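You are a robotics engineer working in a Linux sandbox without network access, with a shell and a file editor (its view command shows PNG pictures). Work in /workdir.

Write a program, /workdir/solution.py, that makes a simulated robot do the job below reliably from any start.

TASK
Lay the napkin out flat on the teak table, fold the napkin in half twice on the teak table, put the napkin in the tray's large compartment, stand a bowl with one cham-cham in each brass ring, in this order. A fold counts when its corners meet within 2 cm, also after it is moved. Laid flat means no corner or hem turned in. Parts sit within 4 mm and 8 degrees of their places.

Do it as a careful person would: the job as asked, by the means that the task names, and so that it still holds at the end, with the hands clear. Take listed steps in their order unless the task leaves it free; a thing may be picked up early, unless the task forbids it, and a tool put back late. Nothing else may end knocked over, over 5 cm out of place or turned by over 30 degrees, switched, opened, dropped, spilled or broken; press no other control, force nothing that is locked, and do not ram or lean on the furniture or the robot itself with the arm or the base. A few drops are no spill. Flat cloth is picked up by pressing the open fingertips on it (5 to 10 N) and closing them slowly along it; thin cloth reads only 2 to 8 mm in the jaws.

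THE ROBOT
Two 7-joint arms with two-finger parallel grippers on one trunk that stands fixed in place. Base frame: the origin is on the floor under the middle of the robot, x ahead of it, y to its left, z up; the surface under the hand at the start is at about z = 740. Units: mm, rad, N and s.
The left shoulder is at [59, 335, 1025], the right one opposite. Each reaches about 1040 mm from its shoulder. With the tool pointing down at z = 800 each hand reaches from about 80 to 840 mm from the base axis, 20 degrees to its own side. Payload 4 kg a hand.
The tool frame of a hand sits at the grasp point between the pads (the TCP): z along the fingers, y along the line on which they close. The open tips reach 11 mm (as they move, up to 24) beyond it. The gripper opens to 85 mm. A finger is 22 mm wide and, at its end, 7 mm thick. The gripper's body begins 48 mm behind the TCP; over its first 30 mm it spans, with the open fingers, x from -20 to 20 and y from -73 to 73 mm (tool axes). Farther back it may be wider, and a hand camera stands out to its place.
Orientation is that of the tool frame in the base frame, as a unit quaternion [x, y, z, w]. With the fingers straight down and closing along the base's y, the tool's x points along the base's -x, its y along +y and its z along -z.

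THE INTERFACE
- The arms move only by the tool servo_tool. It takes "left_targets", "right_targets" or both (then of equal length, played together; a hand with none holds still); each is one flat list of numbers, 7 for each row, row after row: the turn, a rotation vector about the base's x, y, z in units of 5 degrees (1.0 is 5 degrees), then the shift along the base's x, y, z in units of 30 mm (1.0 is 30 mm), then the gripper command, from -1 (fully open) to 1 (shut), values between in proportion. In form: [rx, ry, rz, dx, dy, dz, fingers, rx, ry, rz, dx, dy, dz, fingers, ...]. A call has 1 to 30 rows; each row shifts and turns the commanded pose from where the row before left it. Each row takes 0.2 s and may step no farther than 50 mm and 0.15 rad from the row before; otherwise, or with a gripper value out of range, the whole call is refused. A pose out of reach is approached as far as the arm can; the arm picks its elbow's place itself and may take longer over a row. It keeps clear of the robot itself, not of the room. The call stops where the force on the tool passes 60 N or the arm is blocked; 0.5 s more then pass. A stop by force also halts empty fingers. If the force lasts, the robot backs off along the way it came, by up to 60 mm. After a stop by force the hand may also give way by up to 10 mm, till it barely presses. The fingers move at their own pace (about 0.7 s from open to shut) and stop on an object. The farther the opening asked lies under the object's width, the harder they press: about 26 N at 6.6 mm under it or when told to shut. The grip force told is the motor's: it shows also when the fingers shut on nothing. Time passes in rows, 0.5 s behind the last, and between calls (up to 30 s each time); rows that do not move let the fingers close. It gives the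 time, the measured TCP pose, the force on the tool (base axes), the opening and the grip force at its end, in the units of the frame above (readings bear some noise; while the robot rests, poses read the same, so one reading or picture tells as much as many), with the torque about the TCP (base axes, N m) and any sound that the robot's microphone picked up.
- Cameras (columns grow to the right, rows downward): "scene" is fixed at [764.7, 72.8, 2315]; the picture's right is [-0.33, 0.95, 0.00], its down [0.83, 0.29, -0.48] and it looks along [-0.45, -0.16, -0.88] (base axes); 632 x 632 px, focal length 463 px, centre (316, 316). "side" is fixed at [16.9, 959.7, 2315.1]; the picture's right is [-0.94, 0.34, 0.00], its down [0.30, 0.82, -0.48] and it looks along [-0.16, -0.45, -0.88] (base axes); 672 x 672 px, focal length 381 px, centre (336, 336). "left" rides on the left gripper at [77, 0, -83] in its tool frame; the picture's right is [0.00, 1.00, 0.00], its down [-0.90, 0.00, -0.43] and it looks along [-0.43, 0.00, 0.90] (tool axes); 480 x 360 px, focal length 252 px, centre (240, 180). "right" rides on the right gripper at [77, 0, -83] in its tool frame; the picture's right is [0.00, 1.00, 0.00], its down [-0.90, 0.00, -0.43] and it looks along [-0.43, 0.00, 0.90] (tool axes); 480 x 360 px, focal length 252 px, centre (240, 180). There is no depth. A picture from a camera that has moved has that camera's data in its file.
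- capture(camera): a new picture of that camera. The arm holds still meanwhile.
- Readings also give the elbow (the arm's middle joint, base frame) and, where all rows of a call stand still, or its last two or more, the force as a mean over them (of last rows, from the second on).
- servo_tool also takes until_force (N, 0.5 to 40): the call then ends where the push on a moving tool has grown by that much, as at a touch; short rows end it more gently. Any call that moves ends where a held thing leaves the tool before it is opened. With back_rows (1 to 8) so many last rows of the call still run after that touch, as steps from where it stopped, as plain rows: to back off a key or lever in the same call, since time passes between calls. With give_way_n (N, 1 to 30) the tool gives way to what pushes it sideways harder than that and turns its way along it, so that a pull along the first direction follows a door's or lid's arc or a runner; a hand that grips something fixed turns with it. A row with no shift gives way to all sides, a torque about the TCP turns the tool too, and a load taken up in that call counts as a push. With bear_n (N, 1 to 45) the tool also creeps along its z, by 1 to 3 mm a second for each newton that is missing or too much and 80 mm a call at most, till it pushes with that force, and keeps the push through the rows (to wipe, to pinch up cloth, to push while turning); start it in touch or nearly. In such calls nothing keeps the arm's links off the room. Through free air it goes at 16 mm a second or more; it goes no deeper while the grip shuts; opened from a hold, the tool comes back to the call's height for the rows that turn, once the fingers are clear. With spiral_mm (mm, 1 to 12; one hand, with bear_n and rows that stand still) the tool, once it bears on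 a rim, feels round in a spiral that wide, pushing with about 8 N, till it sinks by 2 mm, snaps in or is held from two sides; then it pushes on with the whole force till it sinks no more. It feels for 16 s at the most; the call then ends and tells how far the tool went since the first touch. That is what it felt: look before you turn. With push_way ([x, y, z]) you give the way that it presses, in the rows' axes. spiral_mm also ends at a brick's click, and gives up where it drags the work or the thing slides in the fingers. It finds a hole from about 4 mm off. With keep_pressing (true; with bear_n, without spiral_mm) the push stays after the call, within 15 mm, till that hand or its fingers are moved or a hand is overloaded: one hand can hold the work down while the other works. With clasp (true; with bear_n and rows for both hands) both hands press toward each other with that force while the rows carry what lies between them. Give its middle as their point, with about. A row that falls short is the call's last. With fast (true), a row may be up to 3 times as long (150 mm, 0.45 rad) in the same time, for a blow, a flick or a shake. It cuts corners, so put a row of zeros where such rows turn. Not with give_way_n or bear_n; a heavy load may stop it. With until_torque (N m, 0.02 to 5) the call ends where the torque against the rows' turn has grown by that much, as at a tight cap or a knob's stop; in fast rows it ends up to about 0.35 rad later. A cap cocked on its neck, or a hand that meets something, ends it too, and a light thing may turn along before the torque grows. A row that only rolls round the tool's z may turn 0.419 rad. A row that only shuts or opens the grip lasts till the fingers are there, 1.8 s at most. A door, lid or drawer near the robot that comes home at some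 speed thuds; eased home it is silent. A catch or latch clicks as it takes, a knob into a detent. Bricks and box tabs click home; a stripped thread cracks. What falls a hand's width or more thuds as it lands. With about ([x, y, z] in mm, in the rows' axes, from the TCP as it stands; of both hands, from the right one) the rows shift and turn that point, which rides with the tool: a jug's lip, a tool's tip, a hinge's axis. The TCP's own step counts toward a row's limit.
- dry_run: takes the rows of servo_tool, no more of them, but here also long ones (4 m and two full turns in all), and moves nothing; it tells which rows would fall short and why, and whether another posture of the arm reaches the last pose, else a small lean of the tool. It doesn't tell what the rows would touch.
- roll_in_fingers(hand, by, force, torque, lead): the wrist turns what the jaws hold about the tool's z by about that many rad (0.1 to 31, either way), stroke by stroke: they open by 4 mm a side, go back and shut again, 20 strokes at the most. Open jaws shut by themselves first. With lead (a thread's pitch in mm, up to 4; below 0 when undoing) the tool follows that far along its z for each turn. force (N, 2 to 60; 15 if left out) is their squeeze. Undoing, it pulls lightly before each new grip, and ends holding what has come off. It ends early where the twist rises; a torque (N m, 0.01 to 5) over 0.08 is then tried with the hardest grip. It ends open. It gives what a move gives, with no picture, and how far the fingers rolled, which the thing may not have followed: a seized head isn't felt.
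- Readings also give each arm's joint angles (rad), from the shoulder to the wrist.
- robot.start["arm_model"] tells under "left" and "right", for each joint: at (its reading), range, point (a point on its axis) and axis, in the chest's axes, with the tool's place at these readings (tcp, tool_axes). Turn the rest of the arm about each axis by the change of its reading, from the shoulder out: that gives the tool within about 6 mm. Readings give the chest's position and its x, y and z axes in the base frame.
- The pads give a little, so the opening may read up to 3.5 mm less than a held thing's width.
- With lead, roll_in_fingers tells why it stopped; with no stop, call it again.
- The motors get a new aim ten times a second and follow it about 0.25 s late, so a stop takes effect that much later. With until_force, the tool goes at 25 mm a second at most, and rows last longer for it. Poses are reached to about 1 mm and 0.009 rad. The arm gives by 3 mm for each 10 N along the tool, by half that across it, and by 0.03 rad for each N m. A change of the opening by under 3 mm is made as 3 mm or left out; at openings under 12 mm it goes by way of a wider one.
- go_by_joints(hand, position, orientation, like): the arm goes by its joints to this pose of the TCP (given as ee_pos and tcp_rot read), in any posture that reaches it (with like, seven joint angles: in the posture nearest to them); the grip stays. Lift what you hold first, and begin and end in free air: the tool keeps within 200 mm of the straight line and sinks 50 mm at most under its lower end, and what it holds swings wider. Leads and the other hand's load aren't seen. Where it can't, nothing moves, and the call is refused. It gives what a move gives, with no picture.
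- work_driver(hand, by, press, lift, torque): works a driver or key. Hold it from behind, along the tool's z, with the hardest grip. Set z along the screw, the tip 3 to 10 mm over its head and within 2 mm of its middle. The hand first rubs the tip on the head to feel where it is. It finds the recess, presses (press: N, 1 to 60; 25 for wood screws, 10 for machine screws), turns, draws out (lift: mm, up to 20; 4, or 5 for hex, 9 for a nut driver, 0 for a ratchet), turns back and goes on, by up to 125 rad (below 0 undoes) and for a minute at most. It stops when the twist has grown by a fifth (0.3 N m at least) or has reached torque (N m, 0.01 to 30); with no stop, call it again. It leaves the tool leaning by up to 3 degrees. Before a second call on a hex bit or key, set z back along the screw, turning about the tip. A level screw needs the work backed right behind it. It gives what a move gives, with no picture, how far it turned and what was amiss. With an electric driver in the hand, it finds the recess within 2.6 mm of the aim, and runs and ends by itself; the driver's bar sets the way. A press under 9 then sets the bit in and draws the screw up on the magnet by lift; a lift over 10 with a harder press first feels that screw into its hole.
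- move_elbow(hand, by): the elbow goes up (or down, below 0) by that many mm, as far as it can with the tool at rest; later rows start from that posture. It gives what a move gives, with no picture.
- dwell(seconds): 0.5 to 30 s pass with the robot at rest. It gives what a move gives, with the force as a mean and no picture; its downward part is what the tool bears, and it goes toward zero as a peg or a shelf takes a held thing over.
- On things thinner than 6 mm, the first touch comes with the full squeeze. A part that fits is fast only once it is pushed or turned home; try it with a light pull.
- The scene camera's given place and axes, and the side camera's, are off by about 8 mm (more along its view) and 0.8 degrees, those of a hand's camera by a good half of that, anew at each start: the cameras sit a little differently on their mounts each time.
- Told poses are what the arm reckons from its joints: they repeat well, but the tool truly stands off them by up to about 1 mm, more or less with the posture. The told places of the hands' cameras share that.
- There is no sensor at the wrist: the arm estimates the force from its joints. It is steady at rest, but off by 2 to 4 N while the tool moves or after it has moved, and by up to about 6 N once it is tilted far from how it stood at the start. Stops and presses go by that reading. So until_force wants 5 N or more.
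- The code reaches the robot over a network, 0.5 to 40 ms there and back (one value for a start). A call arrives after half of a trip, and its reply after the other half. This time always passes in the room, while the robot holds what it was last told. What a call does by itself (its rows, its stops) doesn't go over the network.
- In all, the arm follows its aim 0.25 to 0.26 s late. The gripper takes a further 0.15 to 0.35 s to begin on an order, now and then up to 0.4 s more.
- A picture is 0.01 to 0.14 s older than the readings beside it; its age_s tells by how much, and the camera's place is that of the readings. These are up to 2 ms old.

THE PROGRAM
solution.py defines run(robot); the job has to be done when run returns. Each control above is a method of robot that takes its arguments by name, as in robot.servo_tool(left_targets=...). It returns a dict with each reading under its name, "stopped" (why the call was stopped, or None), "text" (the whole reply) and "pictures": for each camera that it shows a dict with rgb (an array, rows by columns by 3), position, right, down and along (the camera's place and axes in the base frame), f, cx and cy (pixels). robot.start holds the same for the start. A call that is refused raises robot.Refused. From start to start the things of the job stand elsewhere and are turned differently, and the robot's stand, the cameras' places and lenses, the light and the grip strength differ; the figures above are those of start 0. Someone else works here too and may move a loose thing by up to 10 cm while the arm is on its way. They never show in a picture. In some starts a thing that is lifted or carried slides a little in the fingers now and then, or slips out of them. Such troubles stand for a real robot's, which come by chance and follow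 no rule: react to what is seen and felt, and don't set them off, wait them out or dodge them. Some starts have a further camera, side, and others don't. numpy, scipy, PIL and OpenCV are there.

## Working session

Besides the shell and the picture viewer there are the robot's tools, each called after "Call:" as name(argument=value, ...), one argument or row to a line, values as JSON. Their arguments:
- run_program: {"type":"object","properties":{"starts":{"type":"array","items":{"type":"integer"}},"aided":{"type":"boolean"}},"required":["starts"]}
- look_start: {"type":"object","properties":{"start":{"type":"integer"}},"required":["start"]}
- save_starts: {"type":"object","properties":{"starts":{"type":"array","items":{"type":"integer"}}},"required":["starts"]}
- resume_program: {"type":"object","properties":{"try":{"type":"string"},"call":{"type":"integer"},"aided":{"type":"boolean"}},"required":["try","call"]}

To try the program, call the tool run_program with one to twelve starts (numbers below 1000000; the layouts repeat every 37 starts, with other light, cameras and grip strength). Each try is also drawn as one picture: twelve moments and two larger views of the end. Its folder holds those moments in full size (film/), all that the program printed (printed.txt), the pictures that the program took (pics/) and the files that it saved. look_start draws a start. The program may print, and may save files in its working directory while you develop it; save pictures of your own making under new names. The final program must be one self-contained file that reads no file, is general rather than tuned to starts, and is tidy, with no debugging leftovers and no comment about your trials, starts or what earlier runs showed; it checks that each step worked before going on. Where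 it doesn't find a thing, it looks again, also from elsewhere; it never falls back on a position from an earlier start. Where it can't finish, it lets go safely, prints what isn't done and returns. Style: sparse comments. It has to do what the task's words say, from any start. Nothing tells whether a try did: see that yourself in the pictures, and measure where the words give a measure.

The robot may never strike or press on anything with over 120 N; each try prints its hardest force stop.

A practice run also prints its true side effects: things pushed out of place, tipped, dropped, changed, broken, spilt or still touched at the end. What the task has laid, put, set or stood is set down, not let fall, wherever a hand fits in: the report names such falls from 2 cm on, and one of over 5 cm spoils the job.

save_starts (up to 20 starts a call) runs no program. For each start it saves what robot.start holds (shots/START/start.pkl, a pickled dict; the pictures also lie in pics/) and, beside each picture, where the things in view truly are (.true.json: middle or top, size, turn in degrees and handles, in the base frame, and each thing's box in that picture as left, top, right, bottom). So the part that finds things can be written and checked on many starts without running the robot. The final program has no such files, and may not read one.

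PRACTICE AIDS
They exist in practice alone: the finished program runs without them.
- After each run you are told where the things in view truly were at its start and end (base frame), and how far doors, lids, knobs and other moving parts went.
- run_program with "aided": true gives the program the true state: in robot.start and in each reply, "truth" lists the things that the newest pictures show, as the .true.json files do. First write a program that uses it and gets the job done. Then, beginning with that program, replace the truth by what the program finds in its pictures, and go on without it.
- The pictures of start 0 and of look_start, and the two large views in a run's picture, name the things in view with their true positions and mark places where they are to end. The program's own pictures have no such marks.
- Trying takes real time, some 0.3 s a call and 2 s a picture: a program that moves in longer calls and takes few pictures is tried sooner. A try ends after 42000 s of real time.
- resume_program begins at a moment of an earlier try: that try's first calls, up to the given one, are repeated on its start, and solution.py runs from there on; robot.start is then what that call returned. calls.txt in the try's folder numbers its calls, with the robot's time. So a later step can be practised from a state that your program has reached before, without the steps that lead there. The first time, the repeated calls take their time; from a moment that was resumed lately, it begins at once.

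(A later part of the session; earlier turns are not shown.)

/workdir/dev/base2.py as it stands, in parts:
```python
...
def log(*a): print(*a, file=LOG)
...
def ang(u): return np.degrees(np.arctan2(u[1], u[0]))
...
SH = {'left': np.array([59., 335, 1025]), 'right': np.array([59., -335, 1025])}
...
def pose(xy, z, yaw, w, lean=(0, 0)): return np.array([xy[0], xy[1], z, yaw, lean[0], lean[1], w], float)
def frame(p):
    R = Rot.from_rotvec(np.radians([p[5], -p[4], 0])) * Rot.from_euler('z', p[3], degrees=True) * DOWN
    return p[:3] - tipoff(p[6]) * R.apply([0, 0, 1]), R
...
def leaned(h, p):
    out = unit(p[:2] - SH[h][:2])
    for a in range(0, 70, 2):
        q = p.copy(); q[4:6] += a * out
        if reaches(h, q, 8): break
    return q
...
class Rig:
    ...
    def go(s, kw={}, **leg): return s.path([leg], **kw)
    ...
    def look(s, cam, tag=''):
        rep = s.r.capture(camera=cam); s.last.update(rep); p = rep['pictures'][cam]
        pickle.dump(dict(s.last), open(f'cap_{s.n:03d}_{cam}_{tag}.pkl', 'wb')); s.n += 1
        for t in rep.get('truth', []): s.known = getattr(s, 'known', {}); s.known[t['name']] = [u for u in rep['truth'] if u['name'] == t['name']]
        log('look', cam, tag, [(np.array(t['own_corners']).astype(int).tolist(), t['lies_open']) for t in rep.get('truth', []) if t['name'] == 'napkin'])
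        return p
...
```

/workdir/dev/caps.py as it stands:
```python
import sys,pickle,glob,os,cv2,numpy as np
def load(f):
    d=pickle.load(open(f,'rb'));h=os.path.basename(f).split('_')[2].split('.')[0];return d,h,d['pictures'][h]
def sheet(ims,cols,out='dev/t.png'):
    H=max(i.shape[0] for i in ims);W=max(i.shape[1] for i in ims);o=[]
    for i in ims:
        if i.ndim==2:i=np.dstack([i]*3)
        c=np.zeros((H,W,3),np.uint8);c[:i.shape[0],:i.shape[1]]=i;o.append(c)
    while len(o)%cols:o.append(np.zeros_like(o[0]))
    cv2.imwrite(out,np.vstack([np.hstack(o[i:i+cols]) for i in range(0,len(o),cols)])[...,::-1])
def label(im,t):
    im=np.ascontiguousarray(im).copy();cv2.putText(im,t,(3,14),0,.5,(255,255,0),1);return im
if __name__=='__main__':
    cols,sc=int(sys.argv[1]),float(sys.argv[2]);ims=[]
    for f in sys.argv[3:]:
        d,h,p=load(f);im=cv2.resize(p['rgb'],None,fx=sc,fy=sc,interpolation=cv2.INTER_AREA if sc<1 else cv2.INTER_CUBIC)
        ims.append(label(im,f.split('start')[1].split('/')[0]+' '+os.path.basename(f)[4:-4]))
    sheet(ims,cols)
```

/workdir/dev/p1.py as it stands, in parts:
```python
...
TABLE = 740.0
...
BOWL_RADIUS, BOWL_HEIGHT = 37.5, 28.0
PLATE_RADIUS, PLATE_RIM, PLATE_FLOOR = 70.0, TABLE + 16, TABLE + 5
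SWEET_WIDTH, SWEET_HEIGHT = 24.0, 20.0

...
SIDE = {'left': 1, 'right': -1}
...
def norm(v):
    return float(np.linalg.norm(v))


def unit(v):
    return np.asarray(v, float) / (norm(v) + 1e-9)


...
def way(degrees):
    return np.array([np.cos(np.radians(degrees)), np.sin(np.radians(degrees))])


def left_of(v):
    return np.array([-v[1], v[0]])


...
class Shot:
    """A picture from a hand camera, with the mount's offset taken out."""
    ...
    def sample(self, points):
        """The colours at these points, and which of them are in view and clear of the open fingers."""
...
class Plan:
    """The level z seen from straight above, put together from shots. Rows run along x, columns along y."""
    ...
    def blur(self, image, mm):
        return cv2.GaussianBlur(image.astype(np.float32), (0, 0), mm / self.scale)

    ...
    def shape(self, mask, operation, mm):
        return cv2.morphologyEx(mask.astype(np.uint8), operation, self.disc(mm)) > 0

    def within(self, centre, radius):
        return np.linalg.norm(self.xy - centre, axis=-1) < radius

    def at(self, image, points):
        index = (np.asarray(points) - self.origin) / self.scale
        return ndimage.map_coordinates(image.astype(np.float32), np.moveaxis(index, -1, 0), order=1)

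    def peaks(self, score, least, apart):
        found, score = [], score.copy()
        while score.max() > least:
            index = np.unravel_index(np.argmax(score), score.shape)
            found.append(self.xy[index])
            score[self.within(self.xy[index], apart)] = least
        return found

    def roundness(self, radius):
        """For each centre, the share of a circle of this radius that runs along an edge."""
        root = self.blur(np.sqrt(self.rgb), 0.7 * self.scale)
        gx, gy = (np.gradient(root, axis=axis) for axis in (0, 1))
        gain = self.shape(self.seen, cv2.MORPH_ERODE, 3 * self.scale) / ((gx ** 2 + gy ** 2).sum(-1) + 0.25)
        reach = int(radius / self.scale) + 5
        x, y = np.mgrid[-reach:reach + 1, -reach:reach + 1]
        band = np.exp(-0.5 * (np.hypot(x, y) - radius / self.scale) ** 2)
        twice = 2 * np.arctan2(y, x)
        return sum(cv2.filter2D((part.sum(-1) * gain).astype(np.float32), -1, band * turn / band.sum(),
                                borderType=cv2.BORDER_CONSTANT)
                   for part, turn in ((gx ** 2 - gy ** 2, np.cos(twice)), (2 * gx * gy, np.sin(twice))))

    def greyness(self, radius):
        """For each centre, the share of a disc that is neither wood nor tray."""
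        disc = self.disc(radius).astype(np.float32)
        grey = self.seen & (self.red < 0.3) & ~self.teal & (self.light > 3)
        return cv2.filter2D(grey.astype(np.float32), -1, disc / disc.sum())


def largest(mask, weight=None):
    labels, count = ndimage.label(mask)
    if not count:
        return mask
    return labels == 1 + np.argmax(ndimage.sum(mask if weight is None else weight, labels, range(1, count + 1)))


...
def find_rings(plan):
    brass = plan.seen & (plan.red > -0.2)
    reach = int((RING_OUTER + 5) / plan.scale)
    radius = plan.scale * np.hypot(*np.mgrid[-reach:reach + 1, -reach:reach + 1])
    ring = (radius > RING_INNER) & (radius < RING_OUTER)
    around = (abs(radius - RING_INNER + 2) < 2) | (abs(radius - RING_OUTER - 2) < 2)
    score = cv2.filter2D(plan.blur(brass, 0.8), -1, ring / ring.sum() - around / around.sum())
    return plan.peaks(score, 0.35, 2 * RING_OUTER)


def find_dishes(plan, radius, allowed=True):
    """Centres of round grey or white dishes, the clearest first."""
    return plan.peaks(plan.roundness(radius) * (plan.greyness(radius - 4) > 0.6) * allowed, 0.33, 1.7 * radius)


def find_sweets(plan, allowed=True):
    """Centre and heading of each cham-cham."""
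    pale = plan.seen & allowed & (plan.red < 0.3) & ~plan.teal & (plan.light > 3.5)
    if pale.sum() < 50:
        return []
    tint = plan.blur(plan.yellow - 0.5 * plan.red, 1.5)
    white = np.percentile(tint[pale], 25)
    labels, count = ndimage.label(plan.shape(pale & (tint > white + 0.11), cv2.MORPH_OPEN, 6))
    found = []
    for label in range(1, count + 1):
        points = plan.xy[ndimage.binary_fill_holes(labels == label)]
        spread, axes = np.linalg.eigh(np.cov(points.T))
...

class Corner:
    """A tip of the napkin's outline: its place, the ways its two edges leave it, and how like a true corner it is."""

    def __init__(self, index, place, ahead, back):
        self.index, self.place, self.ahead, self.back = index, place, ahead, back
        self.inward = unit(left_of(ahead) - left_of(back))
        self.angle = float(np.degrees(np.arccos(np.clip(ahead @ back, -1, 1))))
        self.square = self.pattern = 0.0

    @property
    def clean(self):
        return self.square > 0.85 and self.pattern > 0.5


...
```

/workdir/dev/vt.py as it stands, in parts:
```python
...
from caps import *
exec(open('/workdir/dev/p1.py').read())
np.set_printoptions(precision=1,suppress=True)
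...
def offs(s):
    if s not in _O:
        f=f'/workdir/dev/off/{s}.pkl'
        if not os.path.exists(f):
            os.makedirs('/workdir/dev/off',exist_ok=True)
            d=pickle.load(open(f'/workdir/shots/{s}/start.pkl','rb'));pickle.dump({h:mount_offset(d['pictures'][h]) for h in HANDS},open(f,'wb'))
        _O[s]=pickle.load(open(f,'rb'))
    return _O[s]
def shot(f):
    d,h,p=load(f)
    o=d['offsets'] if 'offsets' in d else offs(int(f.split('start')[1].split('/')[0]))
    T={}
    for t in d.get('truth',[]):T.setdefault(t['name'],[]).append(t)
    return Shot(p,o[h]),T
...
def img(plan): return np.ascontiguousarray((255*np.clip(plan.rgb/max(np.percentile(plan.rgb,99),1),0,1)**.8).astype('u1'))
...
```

View /workdir/dev/t.png

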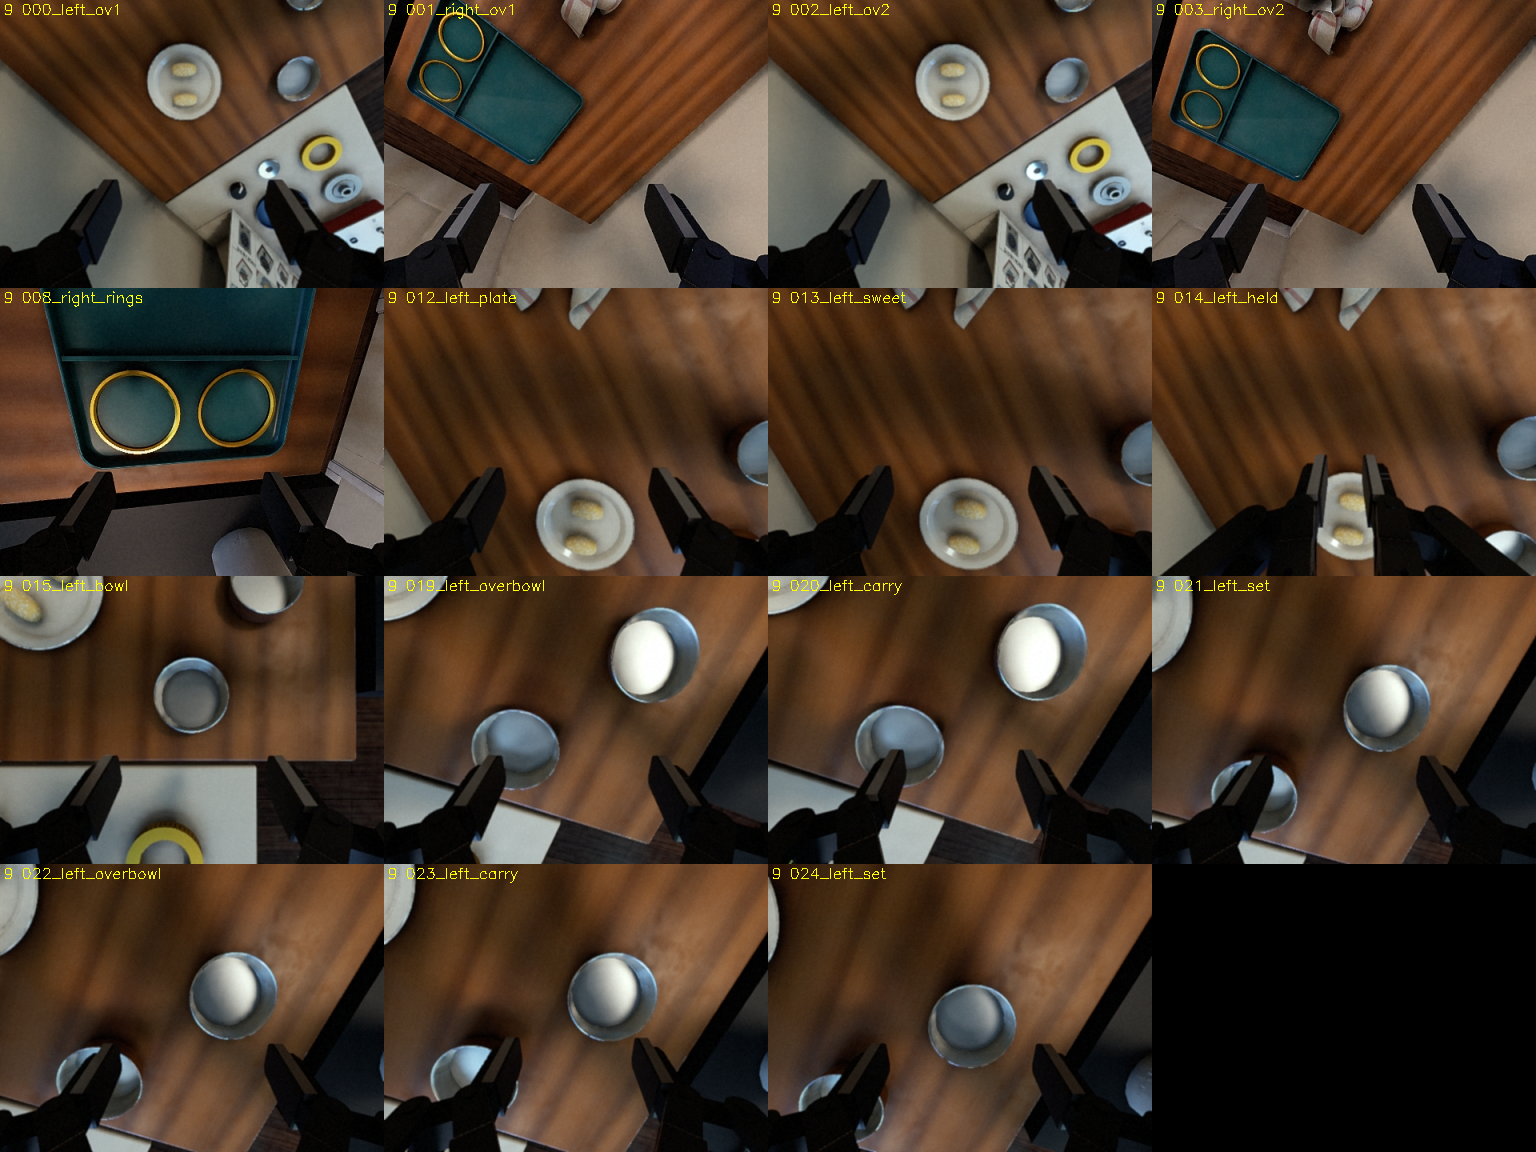

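```bash
cd /workdir; cat > dev/t3.py <<'E'
exec(open('/workdir/dev/vt.py').read())
res={'bowl':[],'plate':[],'sweet':[]};bad=[]
for f in sorted(glob.glob('runs/016_start*/cap_*')):
    d,h,p=load(f)
    if d[h+'_grip_width']<80: continue
    sh,T=shot(f)
    for name,key,z,r in (('steel katori bowl','bowl',TABLE+BOWL_HEIGHT,BOWL_RADIUS),('sweets plate','plate',PLATE_RIM,PLATE_RADIUS)):
        for t in T.get(name,[]):
            c=np.array(t['centre']);zz=t['foot_top_z'][1]
            ring=np.array([[*(c[:2]+(r+4)*way(a)),zz] for a in range(0,360,20)])[None]
            if not sh.sample(ring)[1].all() or t['tilt']: continue
            dist=norm(c-sh.centre);steep=-unit(c-sh.centre)[2]
            plan=Plan([sh],zz,c,r+50,1. if dist<400 else 2.)
            D=find_dishes(plan,r);R=plan.roundness(r);G=plan.greyness(r-4)
            e=min([norm(x-c[:2]) for x in D]+[99])
            res[key].append((e,dist,steep,R.max(),plan.at(G,c[None,:2])[0],len(D)))
            if e>3: bad.append(label(cv2.resize(img(plan),(200,200)),f'{key} {e:.0f} R{R.max():.2f} G{res[key][-1][4]:.2f} {steep:.1f}'))
for k,v in res.items():
    v=np.array(v)
    if len(v): print(k,len(v),'err pct',np.percentile(v[:,0],[50,80,95,100]),'R',np.percentile(v[:,3],[0,5,50])*100,'G',np.percentile(v[:,4],[0,5,50])*100,'multi',(v[:,5]>1).sum()); m=(v[:,1]<330)&(v[:,2]>.85);print('  close',m.sum(),np.percentile(v[m,0],[50,80,95,100]))
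if bad: sheet(bad[:32],8)
E
python3 dev/t3.py
```

```text
bowl 94 err pct [ 1.6  2.1  4.3 14.5] R [58.9 68.5 75.1] G [ 90.9  93.7 100. ] multi 1
  close 50 [ 1.6  1.6  2.4 14.5]
plate 16 err pct [3.6 4.5 5.7 6. ] R [72.  74.8 83. ] G [98.7 98.7 99.9] multi 0
  close 4 [1.6 2.6 3.  3.2]
```

View /workdir/dev/t.png

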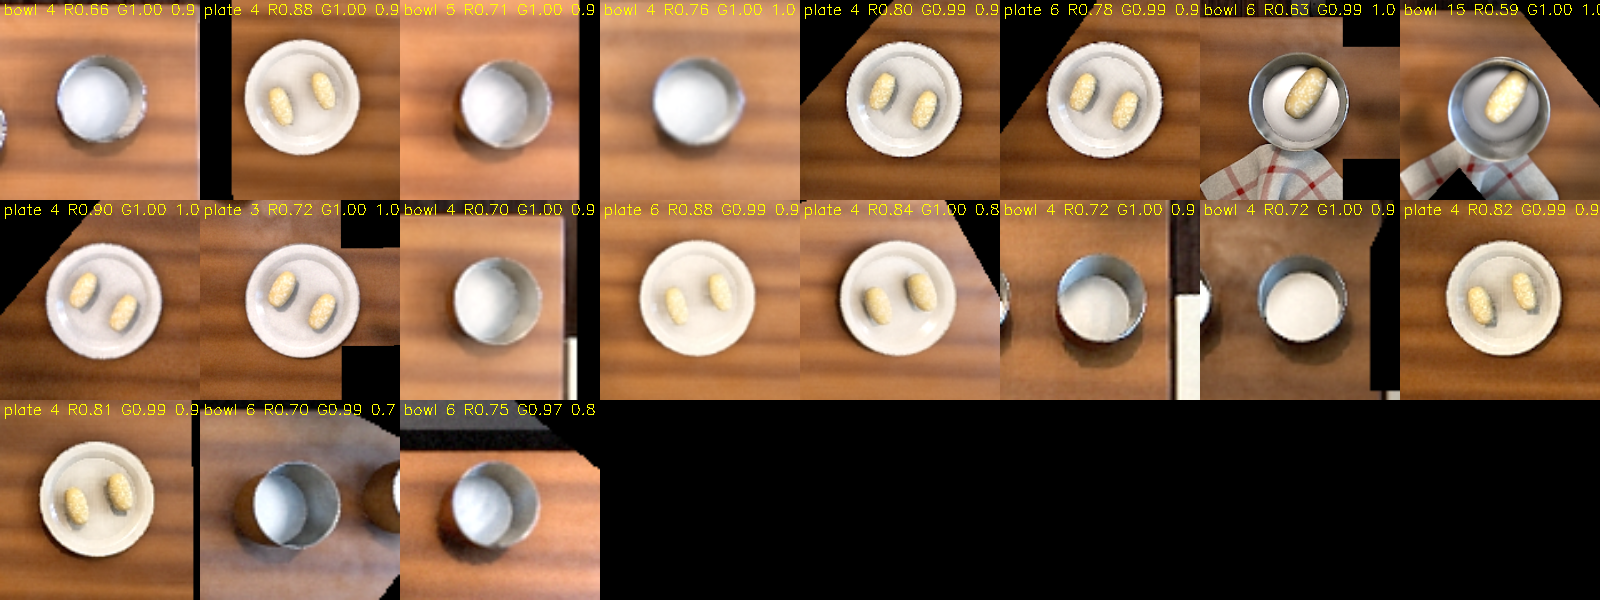

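```bash
cd /workdir; cat > dev/t4.py <<'E'
exec(open('/workdir/dev/vt.py').read())
res=[];ims=[]
for f in sorted(glob.glob('runs/016_start*/cap_*')):
    d,h,p=load(f)
    if d[h+'_grip_width']<80: continue
    sh,T=shot(f)
    for t in T.get('coconut cham-cham',[]):
        c=np.array(t['centre'])
        ring=np.array([[*(c[:2]+30*way(a)),c[2]] for a in range(0,360,20)])[None]
        dist=norm(c-sh.centre);steep=-unit(c-sh.centre)[2]
        if not sh.sample(ring)[1].all() or dist>340 or steep<.85: continue
        plan=Plan([sh],c[2],c,60,.5)
        D=find_sweets(plan)
        e=min([(norm(x-c[:2]),abs((y-t['yaw']+90)%180-90)) for x,y in D]+[(99,0)])
        res.append(e)
        if e[0]>2 or len(res)%4==0:
            tint=plan.blur(plan.yellow - 0.5 * plan.red, 1.5)
            ims.append(label(np.vstack([cv2.resize(img(plan),(130,130)),cv2.cvtColor(cv2.resize(np.clip(tint*400+60,0,255).astype('u1'),(130,130)),cv2.COLOR_GRAY2RGB)]),f'{e[0]:.0f} {e[1]:.0f}'))
res=np.array(res);print(len(res),np.percentile(res,[50,80,95,100],axis=0),(res[:,0]>50).sum())
sheet(ims[:36],12)
E
python3 dev/t4.py
```

```text
66 [[ 2.5  1.1]
 [99.   3. ]
 [99.   7.7]
 [99.  16.8]] 16
```

View /workdir/dev/t.png

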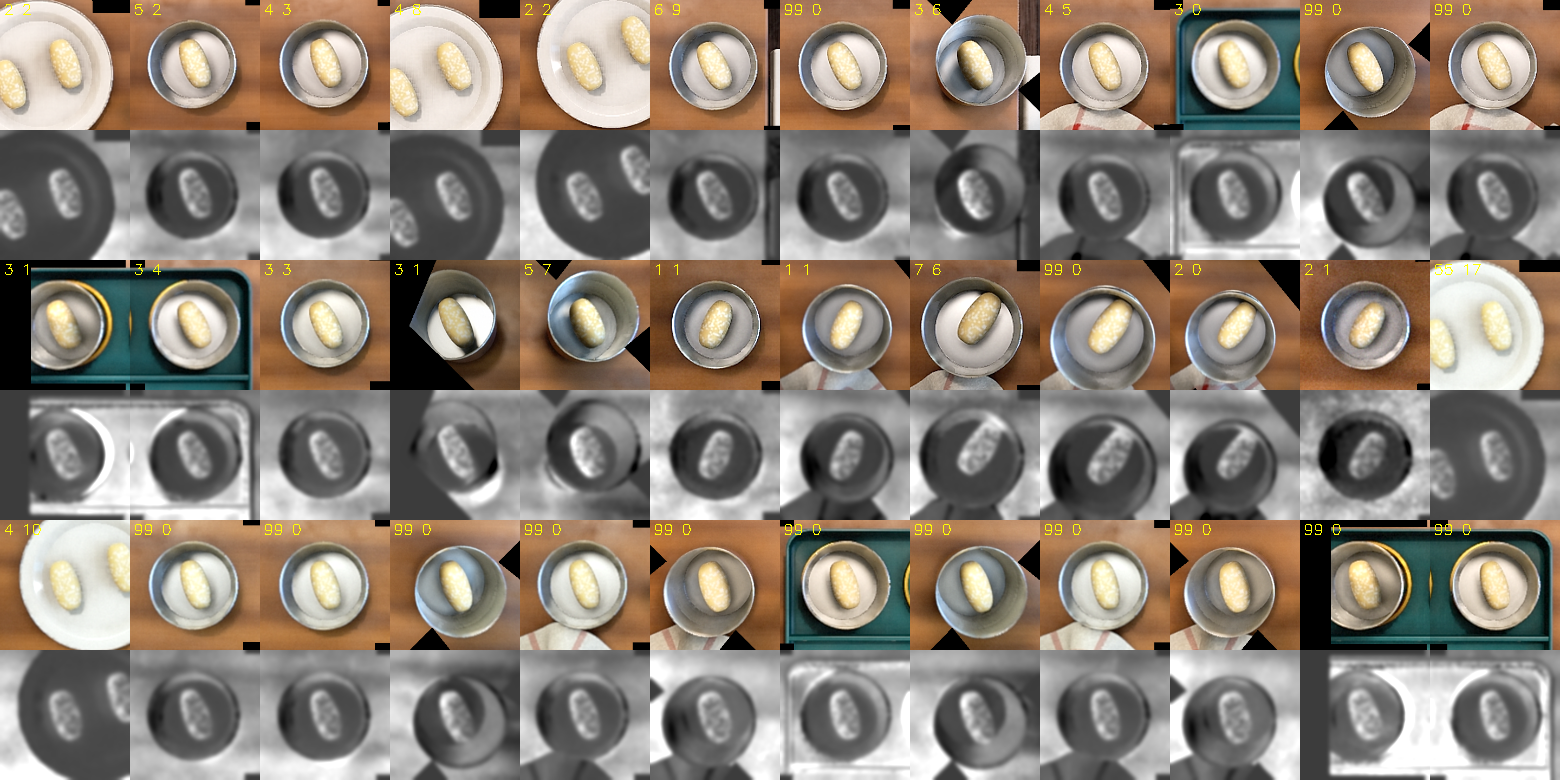

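```bash
cd /workdir; python3 - <<'E'
s=open('dev/p1.py').read()
a=s.index("    def roundness(self, radius):");b=s.index("def largest(")
s=s[:a]+'''    def ovals(self, length, width, headings=(0,), power=2.0):
        """For each heading and centre, the share of an oval's outline (given by half axes) that runs along an edge."""
        root = self.blur(np.sqrt(self.rgb), max(0.8, 0.7 * self.scale))
        gx, gy = (np.gradient(root, axis=axis) for axis in (0, 1))
        gain = self.shape(self.seen, cv2.MORPH_ERODE, 3 * self.scale) / ((gx ** 2 + gy ** 2).sum(-1) + 0.25)
        edges = (((gx + 1j * gy) ** 2).sum(-1) * gain).astype(np.complex64)
        reach = int(length / self.scale) + 5
        grid = self.scale * np.moveaxis(np.mgrid[-reach:reach + 1, -reach:reach + 1], 0, -1)
        scores = []
        for along in map(way, headings):
            level = np.linalg.norm(grid @ np.array([along / length, left_of(along) / width]).T, power, axis=-1)
            normal = np.gradient(level, axis=0) + 1j * np.gradient(level, axis=1) + 1e-9
            band = np.exp(-0.5 * ((level - 1) / abs(normal)) ** 2)
            kernel = band * (normal / abs(normal)) ** 2 / band.sum()
            scores.append(sum(cv2.filter2D(part(edges), -1, part(kernel), borderType=cv2.BORDER_CONSTANT)
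                              for part in (np.real, np.imag)))
        return np.array(scores)

    def share(self, mask, radius):
        """For each centre, the share of a disc that the mask covers."""
        disc = self.disc(radius).astype(np.float32)
        return cv2.filter2D((mask & self.seen).astype(np.float32), -1, disc / disc.sum())


'''+s[b:]
a=s.index("def find_dishes(");b=s.index("class Corner:")
s=s[:a]+'''def find_dishes(plan, radius, allowed=True):
    """Centres of round grey or white dishes, the clearest first."""
    grey = plan.share((plan.red < 0.3) & ~plan.teal & (plan.light > 3), radius - 4) > 0.6
    return plan.peaks(plan.ovals(radius, radius)[0] * grey * allowed, 0.4, 1.7 * radius)


def find_sweets(plan, allowed=True):
    """Centre and heading of each cham-cham, the clearest first."""
    headings = np.arange(0, 180, 6)
    cream = plan.share((plan.yellow - 0.5 * plan.red > 0.13) & (plan.red < 0.42) & ~plan.teal, 9) > 0.7
    scores = plan.ovals(SWEET_LENGTH / 2, SWEET_WIDTH / 2, headings, 2.3)
    return [(centre, headings[np.argmax([plan.at(score, [centre])[0] for score in scores])])
            for centre in plan.peaks(scores.max(0) * cream * allowed, 0.4, SWEET_WIDTH - 2)]


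'''+s[b:]
s=s.replace("SWEET_WIDTH, SWEET_HEIGHT = 24.0, 20.0","SWEET_LENGTH, SWEET_WIDTH, SWEET_HEIGHT = 46.0, 24.0, 20.0")
open('dev/p1.py','w').write(s)
E
cat > dev/t4.py <<'E'
exec(open('/workdir/dev/vt.py').read())
res=[];ims=[];false=[]
for f in sorted(glob.glob('runs/016_start*/cap_*')):
    d,h,p=load(f)
    if d[h+'_grip_width']<80: continue
    sh,T=shot(f)
    for t in T.get('coconut cham-cham',[]):
        c=np.array(t['centre'])
        ring=np.array([[*(c[:2]+30*way(a)),c[2]] for a in range(0,360,20)])[None]
        dist=norm(c-sh.centre);steep=-unit(c-sh.centre)[2]
        if not sh.sample(ring)[1].all() or dist>340 or steep<.85: continue
        plan=Plan([sh],c[2],c,60,1.)
        D=find_sweets(plan);S=plan.ovals(23,12,np.arange(0,180,6),2.3).max(0)
        e=min([(norm(x-c[:2]),abs((y-t['yaw']+90)%180-90)) for x,y in D]+[(99,0)])
        far=np.all([~plan.within(u['centre'][:2],22) for u in T['coconut cham-cham']],0)
        res.append((*e,100*S[plan.within(c[:2],5)].max(),100*S[far].max(),sum(plan.at(far,[x])[0]>.5 for x,y in D)))
        if e[0]>2.5 or res[-1][-1]:
            ims.append(label(np.vstack([cv2.resize(img(plan),(130,130)),cv2.cvtColor(cv2.resize(np.clip(S*300,0,255).astype('u1'),(130,130)),cv2.COLOR_GRAY2RGB)]),f'{e[0]:.0f} {e[1]:.0f} {res[-1][2]:.0f} {res[-1][4]}'))
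res=np.array(res);print(len(res),np.percentile(res,[0,5,50,80,95,100],axis=0),(res[:,0]>50).sum())
sheet(ims[:36],12)
E
python3 dev/t4.py
```

```text
66 [[ 0.   0.  24.4 33.1  0. ]
 [ 0.   0.  51.5 35.2  0. ]
 [ 1.4  1.  62.8 44.7  0. ]
 [ 2.2  2.  71.7 48.6  0. ]
 [ 4.8  4.  82.7 50.5  0.8]
 [99.   8.  83.2 52.5  1. ]] 2
```

View /workdir/dev/t.png

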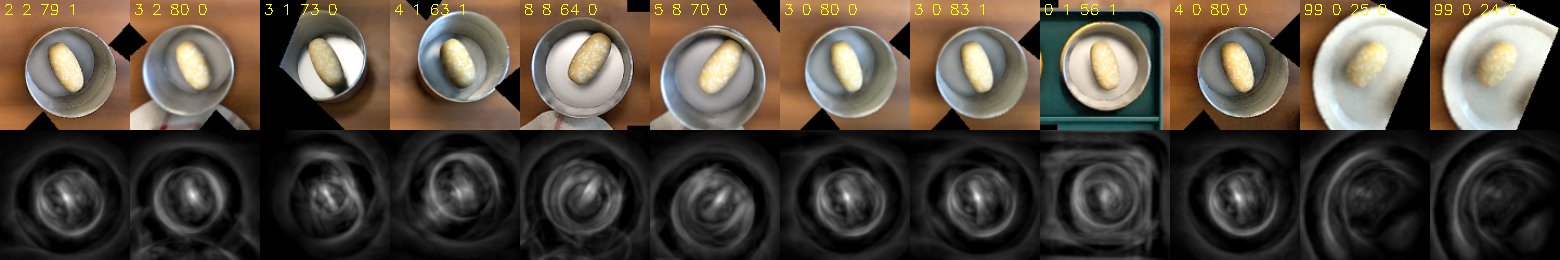

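```bash
cd /workdir; cat > dev/t5.py <<'E'
exec(open('/workdir/dev/vt.py').read())
import json
R=[]
for s in list(range(40))+[74,111,148,185,222,259,296,333,370,407]:
    d=pickle.load(open(f'shots/{s}/start.pkl','rb'));sh=Shot(d['pictures']['left'],offs(s)['left'])
    T=json.load(open(f'shots/{s}/pics/000_left.true.json'))['things']
    pl=[t for t in T if t['name']=='sweets plate'];sw=[t for t in T if 'cham' in t['name']]
    if not pl or len(sw)<2: continue
    plan=Plan([sh],757,pl[0]['centre'],90,1.)
    a=plan.seen&(plan.within(sw[0]['centre'][:2],7)|plan.within(sw[1]['centre'][:2],7))
    b=plan.seen&plan.within(pl[0]['centre'][:2],62)&~plan.within(sw[0]['centre'][:2],28)&~plan.within(sw[1]['centre'][:2],28)
    w=plan.seen&~plan.within(pl[0]['centre'][:2],85)
    if a.sum()<200: continue
    R.append([np.median(x[m]) for m in (a,b,w) for x in (plan.red,plan.yellow,plan.yellow-plan.red)])
np.set_printoptions(precision=2);R=np.array(R);print(len(R));print(np.percentile(R,[0,5,50,95,100],axis=0))
E
python3 dev/t5.py
```

```text
47
[[ 0.02  0.19  0.13 -0.03 -0.03 -0.04  0.44  0.51  0.06]
 [ 0.04  0.2   0.14 -0.03 -0.02 -0.02  0.48  0.6   0.08]
 [ 0.12  0.3   0.19  0.04  0.05  0.02  0.59  0.8   0.22]
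 [ 0.17  0.4   0.25  0.08  0.12  0.06  0.65  0.94  0.31]
 [ 0.19  0.44  0.27  0.1   0.14  0.08  0.67  1.03  0.38]]
```

```bash
cd /workdir; python3 - <<'E'
s=open('dev/p1.py').read()
a=s.index("    def ovals(");b=s.index("    def share(")
s=s[:a]+'''    def ovals(self, length, width, headings=(0,), fill=None):
        """For each heading and centre, how well an oval with these half axes runs along edges and encloses the fill."""
        root = self.blur(np.sqrt(self.rgb), max(0.8, 0.7 * self.scale))
        gx, gy = (np.gradient(root, axis=axis) for axis in (0, 1))
        gain = self.shape(self.seen, cv2.MORPH_ERODE, 3 * self.scale) / ((gx ** 2 + gy ** 2).sum(-1) + 0.25)
        edges = ((gx + 1j * gy) ** 2).sum(-1) * gain
        reach = int(length / self.scale) + 6
        grid = self.scale * np.moveaxis(np.mgrid[-reach:reach + 1, -reach:reach + 1], 0, -1)
        scores = []
        for along in map(way, headings):
            level = np.linalg.norm(grid @ np.array([along / length, left_of(along) / width]).T, axis=-1)
            normal = np.gradient(level, axis=0) + 1j * np.gradient(level, axis=1) + 1e-9
            outside = (level - 1) / abs(normal)
            band = np.exp(-0.5 * outside ** 2)
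            turn = band * (normal / abs(normal)) ** 2 / band.sum()
            scores.append(correlate(edges.real, turn.real) + correlate(edges.imag, turn.imag))
            if fill is not None:
                inner, outer = outside < 0, (outside > 0) & (outside < 5)
                scores[-1] += correlate(fill, inner / inner.sum() - outer / outer.sum())
        return np.array(scores)

'''+s[b:]
s=s.replace('''        disc = self.disc(radius).astype(np.float32)
        return cv2.filter2D((mask & self.seen).astype(np.float32), -1, disc / disc.sum())
''','''        return correlate(mask & self.seen, self.disc(radius) / self.disc(radius).sum())
''')
s=s.replace('''def largest(''','''def correlate(image, kernel):
    return cv2.filter2D(image.astype(np.float32), -1, kernel, borderType=cv2.BORDER_CONSTANT)


def largest(''')
s=s.replace("score = cv2.filter2D(plan.blur(brass, 0.8), -1, ring / ring.sum() - around / around.sum())","score = correlate(plan.blur(brass, 0.8), ring / ring.sum() - around / around.sum())")
a=s.index("def find_sweets(");b=s.index("class Corner:")
s=s[:a]+'''def find_sweets(plan, allowed=True):
    """Centre and heading of each cham-cham, the clearest first."""
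    headings = np.arange(0, 180, 6)
    cream = np.clip((plan.yellow - plan.red) / 0.2, 0, 1.2) * (plan.red < 0.36) * ~plan.teal
    scores = plan.ovals(SWEET_LENGTH / 2, SWEET_WIDTH / 2, headings, cream)
    best = scores.max(0) * (plan.share(cream > 0.4, 8) > 0.7) * allowed
    return [(centre, headings[np.argmax([plan.at(score, [centre])[0] for score in scores])])
            for centre in plan.peaks(best, 0.72, SWEET_WIDTH - 2)]


'''+s[b:]
open('dev/p1.py','w').write(s)
s=open('dev/t4.py').read()
s=s.replace("S=plan.ovals(23,12,np.arange(0,180,6),2.3).max(0)","cream = np.clip((plan.yellow - plan.red) / 0.2, 0, 1.2) * (plan.red < 0.36) * ~plan.teal;S=plan.ovals(23,12,np.arange(0,180,6),cream).max(0)* (plan.share(cream > 0.4, 8) > 0.7)").replace("S*300","S*150")
open('dev/t4.py','w').write(s)
E
python3 dev/t4.py; python3 dev/t3.py; python3 dev/t4.py >/dev/null
```

```text
66 [[  0.    0.   68.9   0.    0. ]
 [  0.    0.   99.4   0.    0. ]
 [  1.4   1.  119.8  19.2   0. ]
 [  2.2   2.  132.6  61.8   0. ]
 [  4.2   3.5 140.5  78.    1.8]
 [ 99.    8.  169.7  95.2   2. ]] 2Traceback (most recent call last):
  File "/workdir/dev/t3.py", line 14, in <module>
    D=find_dishes(plan,r);R=plan.roundness(r);G=plan.greyness(r-4)
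                            ^^^^^^^^^^^^^^
AttributeError: 'Plan' object has no attribute 'roundness'
```

View /workdir/dev/t.png

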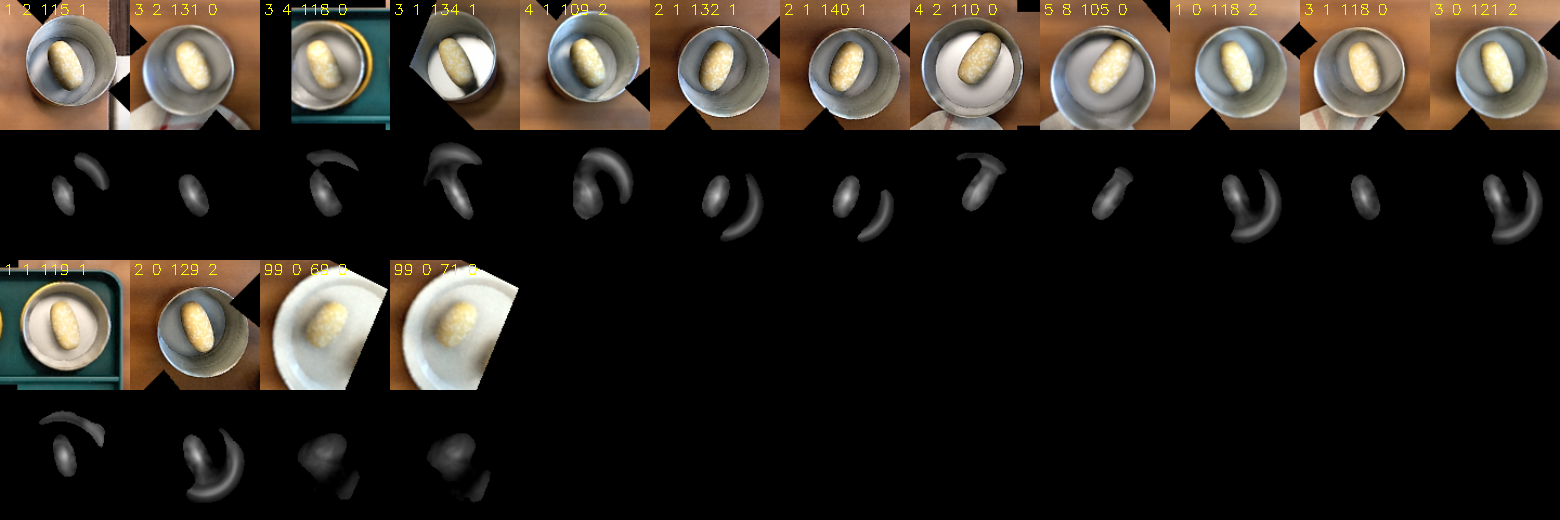

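```bash
cd /workdir; sed -i 's/plan.peaks(best, 0.72, SWEET_WIDTH - 2)/plan.peaks(best, 0.85, SWEET_WIDTH - 2)/' dev/p1.py
cat > dev/e11.py <<'E'
def like(h,p):
    tcp,R=frame(p);v=tcp-309.5*R.apply([0,0,1])-SH[h];d=np.linalg.norm(v);s=SIDE[h];az=ang(v)
    j4=np.pi-np.arccos((420.8**2+314.4**2-d*d)/(2*420.8*314.4));j2=np.arccos(v[2]/d)-np.arccos((420.8**2+d*d-314.4**2)/(2*420.8*d))
    return [-s*np.radians(az),j2,0,j4,0,np.pi-j2-j4,np.pi-s*np.radians(p[3]-az)]
def J(g,h,p):
    tcp,R=frame(p);t=time.time();L=like(h,p)
    try:
        rep=g.r.go_by_joints(hand=h,position=[float(x) for x in tcp],orientation=[float(x) for x in R.as_quat()],like=[float(x) for x in L])
    except g.r.Refused as e:
        log('REFUSED',h,p,e);return
    g.last.update(rep);g.p[h]=p
    log('J',h,p.round(),f'{time.time()-t:.0f}s',rep['time'],rep['stopped'],'err',(np.array(rep[h+'_ee_pos'])-tcp).round(1),np.round(L,2),rep[h+'_joint angles'],[l for l in rep['text'].split('\n')][:1],list(rep['pictures']) if 'pictures' in rep else None)
def dry(g,to):
    rows={}
    for h,p in to.items():
        (t0,R0),(t1,R1)=frame(g.p[h]),frame(p)
        rows[h+'_targets']=[float(x) for x in (*np.degrees((R1*R0.inv()).as_rotvec())/5,*(t1-t0)/30,1-2*p[6]/85)]
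    log('dry',g.r.dry_run(**rows)['text'][:300])
def main(robot):
    g=Rig(robot)
    c=[t for t in robot.start['truth'] if t['name']=='teal tray'][0]['centre'];cx,cy=c[0]+100,c[1]+308
    J(g,'left',leaned('left',pose((480,cy+200),950,270,85)));J(g,'right',leaned('right',pose((480,cy-200),950,-270,85)))
    g.go(n=2,left=g.p['left'],right=g.p['right']);g.look('left');g.look('right')
    for hw in (100,85,75,65,55,45):
        if not g.go(left=leaned('left',pose((450,cy+hw),860,270,46)),right=leaned('right',pose((450,cy-hw),860,-270,46))): break
    log('hw',hw)
    g.go(left=leaned('left',pose((450,cy+150),860,270,46)),right=leaned('right',pose((450,cy-150),860,-270,46)))
    for hw in (65,50,40,30):
        if not g.go(left=leaned('left',pose((450,cy+hw),860,270,46,(0,-8))),right=leaned('right',pose((450,cy-hw),860,-270,46,(0,8)))): break
    log('hw lean',hw)
    g.go(left=leaned('left',pose((450,cy+200),900,270,85)),right=leaned('right',pose((450,cy-200),900,-270,85)))
    J(g,'right',pose((300,-620),1000,-120,85))
    J(g,'left',pose((280,330),860,10,85,(-12,0)))
    J(g,'left',leaned('left',pose((500,cy-150),860,100,85)))
    J(g,'left',leaned('left',pose((620,cy+300),860,300,85)))
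    J(g,'left',leaned('left',pose((620,cy+300),725,300,85)))
E
cat dev/base2.py dev/e11.py > solution.py
```

```text
(no output)
```

Call:
run_program(
  starts=[37,23],
  aided=true,
)

```text
start 37: the program ran to its end; ended at 89 s after 22 calls; force stops 1, the hardest at 60 N; side effects: none; picture: runs/017_start37/film.png
truly, at the start (base frame, mm): napkin middle [503.0, -54.0, 763.0], its own corners [[580.0, -128.0, 741.0], [569.0, -22.0, 741.0], [517.0, 51.0, 741.0], [397.0, -135.0, 741.0]], 28% lying open; teak table top [633.0, -42.0, 740.0], turned 90.0 degrees; tray's large compartment top [584.0, -350.0, 744.0], turned 90.0 degrees; steel katori bowl middle [538.0, 360.0, 754.0], turned -87.0 degrees; coconut cham-cham middle [681.0, 274.0, 755.0], turned 168.0 degrees; steel katori bowl middle [400.0, 164.0, 754.0], turned -166.0 degrees; coconut cham-cham middle [670.0, 220.0, 755.0], turned 168.0 degrees; teal tray middle [533.0, -350.0, 749.0], turned -90.0 degrees; sweets plate middle [675.0, 247.0, 748.0], turned 78.0 degrees
truly, at the end (base frame, mm): napkin middle [503.0, -54.0, 763.0], its own corners [[580.0, -128.0, 741.0], [569.0, -22.0, 741.0], [517.0, 51.0, 741.0], [397.0, -135.0, 741.0]], 28% lying open; teak table top [633.0, -42.0, 740.0], turned 90.0 degrees; tray's large compartment top [584.0, -350.0, 744.0], turned 90.0 degrees; steel katori bowl middle [538.0, 360.0, 754.0], turned -87.0 degrees; coconut cham-cham middle [694.0, 277.0, 756.0], turned 171.0 degrees; steel katori bowl middle [400.0, 164.0, 754.0], turned -166.0 degrees; coconut cham-cham middle [670.0, 220.0, 755.0], turned 168.0 degrees; sweets plate middle [675.0, 247.0, 748.0], turned 78.0 degrees; chrome bezel middle [665.0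, 522.0, 743.0], turned -90.0 degrees; stove knob middle [755.0, 525.0, 751.0], turned -55.0 degrees; large brass crown middle [555.0, 555.0, 747.0], turned -90.0 degrees; blue spill dish middle [702.0, 650.0, 747.0], turned -90.0 degrees; burner body middle [555.0, 675.0, 754.0], turned -90.0 degrees; teal tray middle [533.0, -350.0, 749.0], turned -90.0 degrees

start 23: the program ran to its end; ended at 78 s after 22 calls; force stops 0; side effects: gu plate is still touched; gu sweet0 is still touched; picture: runs/017_start23/film.png
truly, at the start (base frame, mm): napkin middle [549.0, 280.0, 767.0], its own corners [[641.0, 223.0, 741.0], [594.0, 319.0, 741.0], [543.0, 412.0, 741.0], [447.0, 202.0, 741.0]], 29% lying open; teak table top [683.0, 208.0, 740.0], turned 90.0 degrees; tray's large compartment top [634.0, -100.0, 744.0], turned 90.0 degrees; steel katori bowl middle [483.0, 599.0, 754.0], turned 121.0 degrees; coconut cham-cham middle [676.0, 520.0, 755.0], turned 166.0 degrees; steel katori bowl middle [458.0, 464.0, 754.0], turned -112.0 degrees; coconut cham-cham middle [663.0, 467.0, 755.0], turned 166.0 degrees; teal tray middle [583.0, -100.0, 749.0], turned -90.0 degrees; sweets plate middle [669.0, 494.0, 748.0], turned 76.0 degrees; large brass crown middle [605.0, 805.0, 747.0], turned -90.0 degrees; chrome bezel middle [715.0, 772.0, 743.0], turned -90.0 degrees
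truly, at the end (base frame, mm): napkin middle [549.0, 280.0, 767.0], its own corners [[641.0, 223.0, 741.0], [594.0, 319.0, 741.0], [543.0, 412.0, 741.0], [447.0, 202.0, 741.0]], 29% lying open; teak table top [683.0, 208.0, 740.0], turned 90.0 degrees; tray's large compartment top [634.0, -100.0, 744.0], turned 90.0 degrees; steel katori bowl middle [483.0, 599.0, 754.0], turned 121.0 degrees; coconut cham-cham middle [676.0, 520.0, 755.0], turned 166.0 degrees; steel katori bowl middle [458.0, 464.0, 754.0], turned -112.0 degrees; coconut cham-cham middle [663.0, 467.0, 755.0], turned 166.0 degrees; sweets plate middle [669.0, 493.0, 748.0], turned 76.0 degrees; chrome bezel middle [715.0, 772.0, 743.0], turned -90.0 degrees; large brass crown middle [605.0, 805.0, 747.0], turned -90.0 degrees; stove knob middle [805.0, 775.0, 751.0], turned -55.0 degrees; blue spill dish middle [752.0, 900.0, 747.0], turned -90.0 degrees; burner body middle [605.0, 925.0, 754.0], turned -90.0 degrees
```

```bash
cd /workdir; cut -c1-330 runs/017_start37/log.txt; echo; grep -v '^go\|^look' runs/017_start23/log.txt | cut -c1-260
```

```text
J left [480. 158. 950. 270.   0.   0.  85.] 24s 14.1 None err [0.2 0.3 0.1] [ 0.4   0.43  0.    1.6   0.    1.12 -1.97] [0.4, 0.419, 0.026, 1.607, -0.016, 1.115, -1.941] ['time: 14.1'] []
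J right [ 480. -242.  950. -270.    0.    0.   85.] 22s 26.9 None err [0.6 0.  0.4] [ 0.22  0.37  0.    1.68  0.    1.09 -1.79] [0.239, 0.365, 0.051, 1.689, -0.023, 1.086, -1.749] ['time: 26.9'] []
go 2 2s 27.8 None {'left': ([480.0, 158.2, 961.5], [-0.2, -1.4, -0.5], 85.3, 0.0), 'right': ([480.6, -242.0, 961.7], [1.5, -0.3, -0.2], 85.3, 0.1)}
look left  [([[580, -128, 741], [569, -22, 741], [517, 51, 741], [397, -135, 741]], 0.28)]
look right  [([[580, -128, 741], [569, -22, 741], [517, 51, 741], [397, -135, 741]], 0.28)]
go 3 2s 29.1 None {'left': ([449.3, 58.1, 880.7], [0.2, -0.3, 0.9], 46.4, 0.1), 'right': ([449.8, -142.2, 881.8], [0.4, -0.3, -1.1], 46.4, 0.0)}
go 1 1s 29.8 None {'left': ([450.3, 43.2, 882.2], [-0.9, -0.7, 0.5], 46.4, 0.1), 'right': ([450.3, -127.2, 881.9], [1.0, -0.2, -1.0], 46.4, 0.0)}
go 1 1s 30.5 None {'left': ([449.5, 33.1, 881.9], [0.6, -0.6, 0.4], 46.4, 0.1), 'right': ([450.1, -117.0, 881.9], [0.1, -0.5, 0.0], 46.4, 0.1)}
go 1 1s 31.2 None {'left': ([449.7, 23.0, 881.9], [-0.3, 0.5, 0.6], 46.4, 0.0), 'right': ([449.6, -107.3, 882.1], [-0.1, -1.1, -1.1], 46.4, 0.1)}
go 1 1s 31.9 None {'left': ([449.7, 13.1, 882.0], [0.7, 0.3, 1.3], 46.4, 0.0), 'right': ([449.8, -96.6, 882.0], [-1.8, -1.6, -0.9], 46.4, 0.1)}
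go 1 6s 35.9 None {'left': ([451.1, 10.6, 880.9], [0.5, 10.8, 0.6], 46.4, 0.0), 'right': ([451.5, -92.3, 881.3], [-0.9, -11.9, -0.3], 46.4, 0.1)}
hw 45
go 3 2s 37.0 None {'left': ([449.6, 110.0, 881.5], [0.4, -0.3, 0.4], 46.4, 0.1), 'right': ([449.8, -192.4, 881.8], [0.6, 0.9, -1.0], 46.4, 0.1)}
go 2 2s 38.1 None {'left': ([449.4, 26.6, 881.4], [0.3, 0.2, 0.9], 46.4, 0.0), 'right': ([450.5, -110.1, 881.8], [0.2, -0.5, -1.0], 46.4, 0.0)}
go 1 1s 38.8 None {'left': ([449.8, 12.6, 881.6], [-0.1, 1.2, 1.0], 46.4, 0.1), 'right': ([449.8, -95.3, 881.5], [-1.1, -1.3, -1.5], 46.4, 0.0)}
go 1 1s 39.5 None {'left': ([449.8, 1.9, 882.1], [0.5, -0.1, 0.4], 46.4, 0.0), 'right': ([449.9, -84.8, 881.2], [-1.1, -0.3, -1.5], 46.4, 0.1)}
go 1 1s 40.2 None {'left': ([451.2, -1.9, 881.1], [0.1, 11.0, 1.4], 46.4, 0.1), 'right': ([450.8, -80.5, 880.7], [-0.3, -12.2, -2.6], 46.4, 0.0)}
hw lean 30
go 4 4s 42.2 None {'left': ([449.7, 159.5, 910.9], [-0.3, 0.3, 1.0], 85.3, 0.0), 'right': ([450.5, -241.6, 911.8], [0.9, 0.2, -1.0], 85.3, 0.1)}
J right [ 300. -620. 1000. -120.    0.    0.   85.] 23s 56.5 None err [ 0.1 -0.3  0.2] [-0.87  0.19  0.    1.76  0.    1.19  1.92] [-0.908, 0.201, -0.028, 1.747, 0.003, 1.19, 1.925] ['time: 56.5'] []
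J left [280. 330. 860.  10. -12.   0.  85.] 35s 71.0 None err [ 0.2  0.  -0.4] [0.02 0.26 0.   2.27 0.   0.61 2.95] [-0.258, 0.278, -0.307, 2.269, 0.101, 0.82, 2.84] ['time: 71.0'] []
J left [ 500. -192.  860.  100.    0.    0.   85.] 15s 78.4 None err [-0.2 -0.1 -0.1] [0.87 1.1  0.   0.59 0.   1.46 0.52] [0.873, 1.075, 0.019, 0.637, -0.019, 1.426, 0.538] ['time: 78.4'] []
J left [620. 258. 860. 300.   0.   0.  85.] 16s 87.0 None err [0.  0.6 0.1] [ 0.14  0.76  0.    1.31  0.    1.08 -2.23] [0.14, 0.752, 0.033, 1.318, -0.03, 1.068, -2.194] ['time: 87.0'] []
J left [620. 258. 725. 300.   0.   0.  85.] 4s 88.6 stopped (left hand): the force on the tool passed its limit at 60 N (the readings are from after the stop); the commanded pose is now the measured one err [11.6  0.8 28.2] [ 0.14  0.96  0.    1.4   0.    0.79 -2.23] [0.159, 0.894, 0.058, 1.429, -0.054, 0.761, -2.18] ['time: 88.

J left [480. 408. 950. 270.   0.   0.  85.] 7s 3.5 None err [-0.4 -0.4  0.3] [-0.17  0.36  0.    1.7   0.    1.08 -1.4 ] [-0.185, 0.361, 0.0, 1.696, 0.002, 1.084, -1.386] ['time: 3.5'] []
J right [ 480.    8.  950. -270.    0.    0.   85.] 23s 17.4 None err [ 0.1 -0.1  0.2] [ 0.68  0.62  0.    1.27  0.    1.26 -2.25] [0.691, 0.607, 0.033, 1.285, -0.023, 1.25, -2.225] ['time: 17.4'] []
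hw 45
hw lean 30
J right [ 300. -620. 1000. -120.    0.    0.   85.] 27s 49.1 None err [ 0.1 -0.3  0.1] [-0.87  0.19  0.    1.76  0.    1.19  1.92] [-0.878, 0.204, 0.002, 1.744, 0.005, 1.196, 1.923] ['time: 49.1'] []
J left [280. 330. 860.  10. -12.   0.  85.] 23s 62.0 None err [ 0.4 -0.8  0.2] [0.02 0.26 0.   2.27 0.   0.61 2.95] [-0.264, 0.278, -0.319, 2.267, 0.108, 0.822, 2.829] ['time: 62.0'] []
J left [500.  58. 860. 100.   0.   0.  85.] 13s 68.5 None err [ 0.  -0.4  0.1] [0.56 0.67 0.   1.5  0.   0.98 0.84] [0.56, 0.66, 0.014, 1.508, -0.009, 0.976, 0.853] ['time: 68.5'] []
J left [620. 508. 860. 300.   0.   0.  85.] 20s 76.7 None err [ 0.6 -0.4 -0.1] [-0.3   0.81  0.    1.21  0.    1.12 -1.8 ] [-0.293, 0.808, 0.03, 1.204, -0.023, 1.131, -1.77] ['time: 76.7'] []
J left [620. 508. 725. 300.   0.   0.  85.] 4s 78.2 None err [12.7  6.4 32.5] [-0.3   0.99  0.    1.31  0.    0.84 -1.8 ] [-0.33, 0.937, -0.028, 1.314, 0.028, 0.829, -1.799] ['time: 78.2'] []
```

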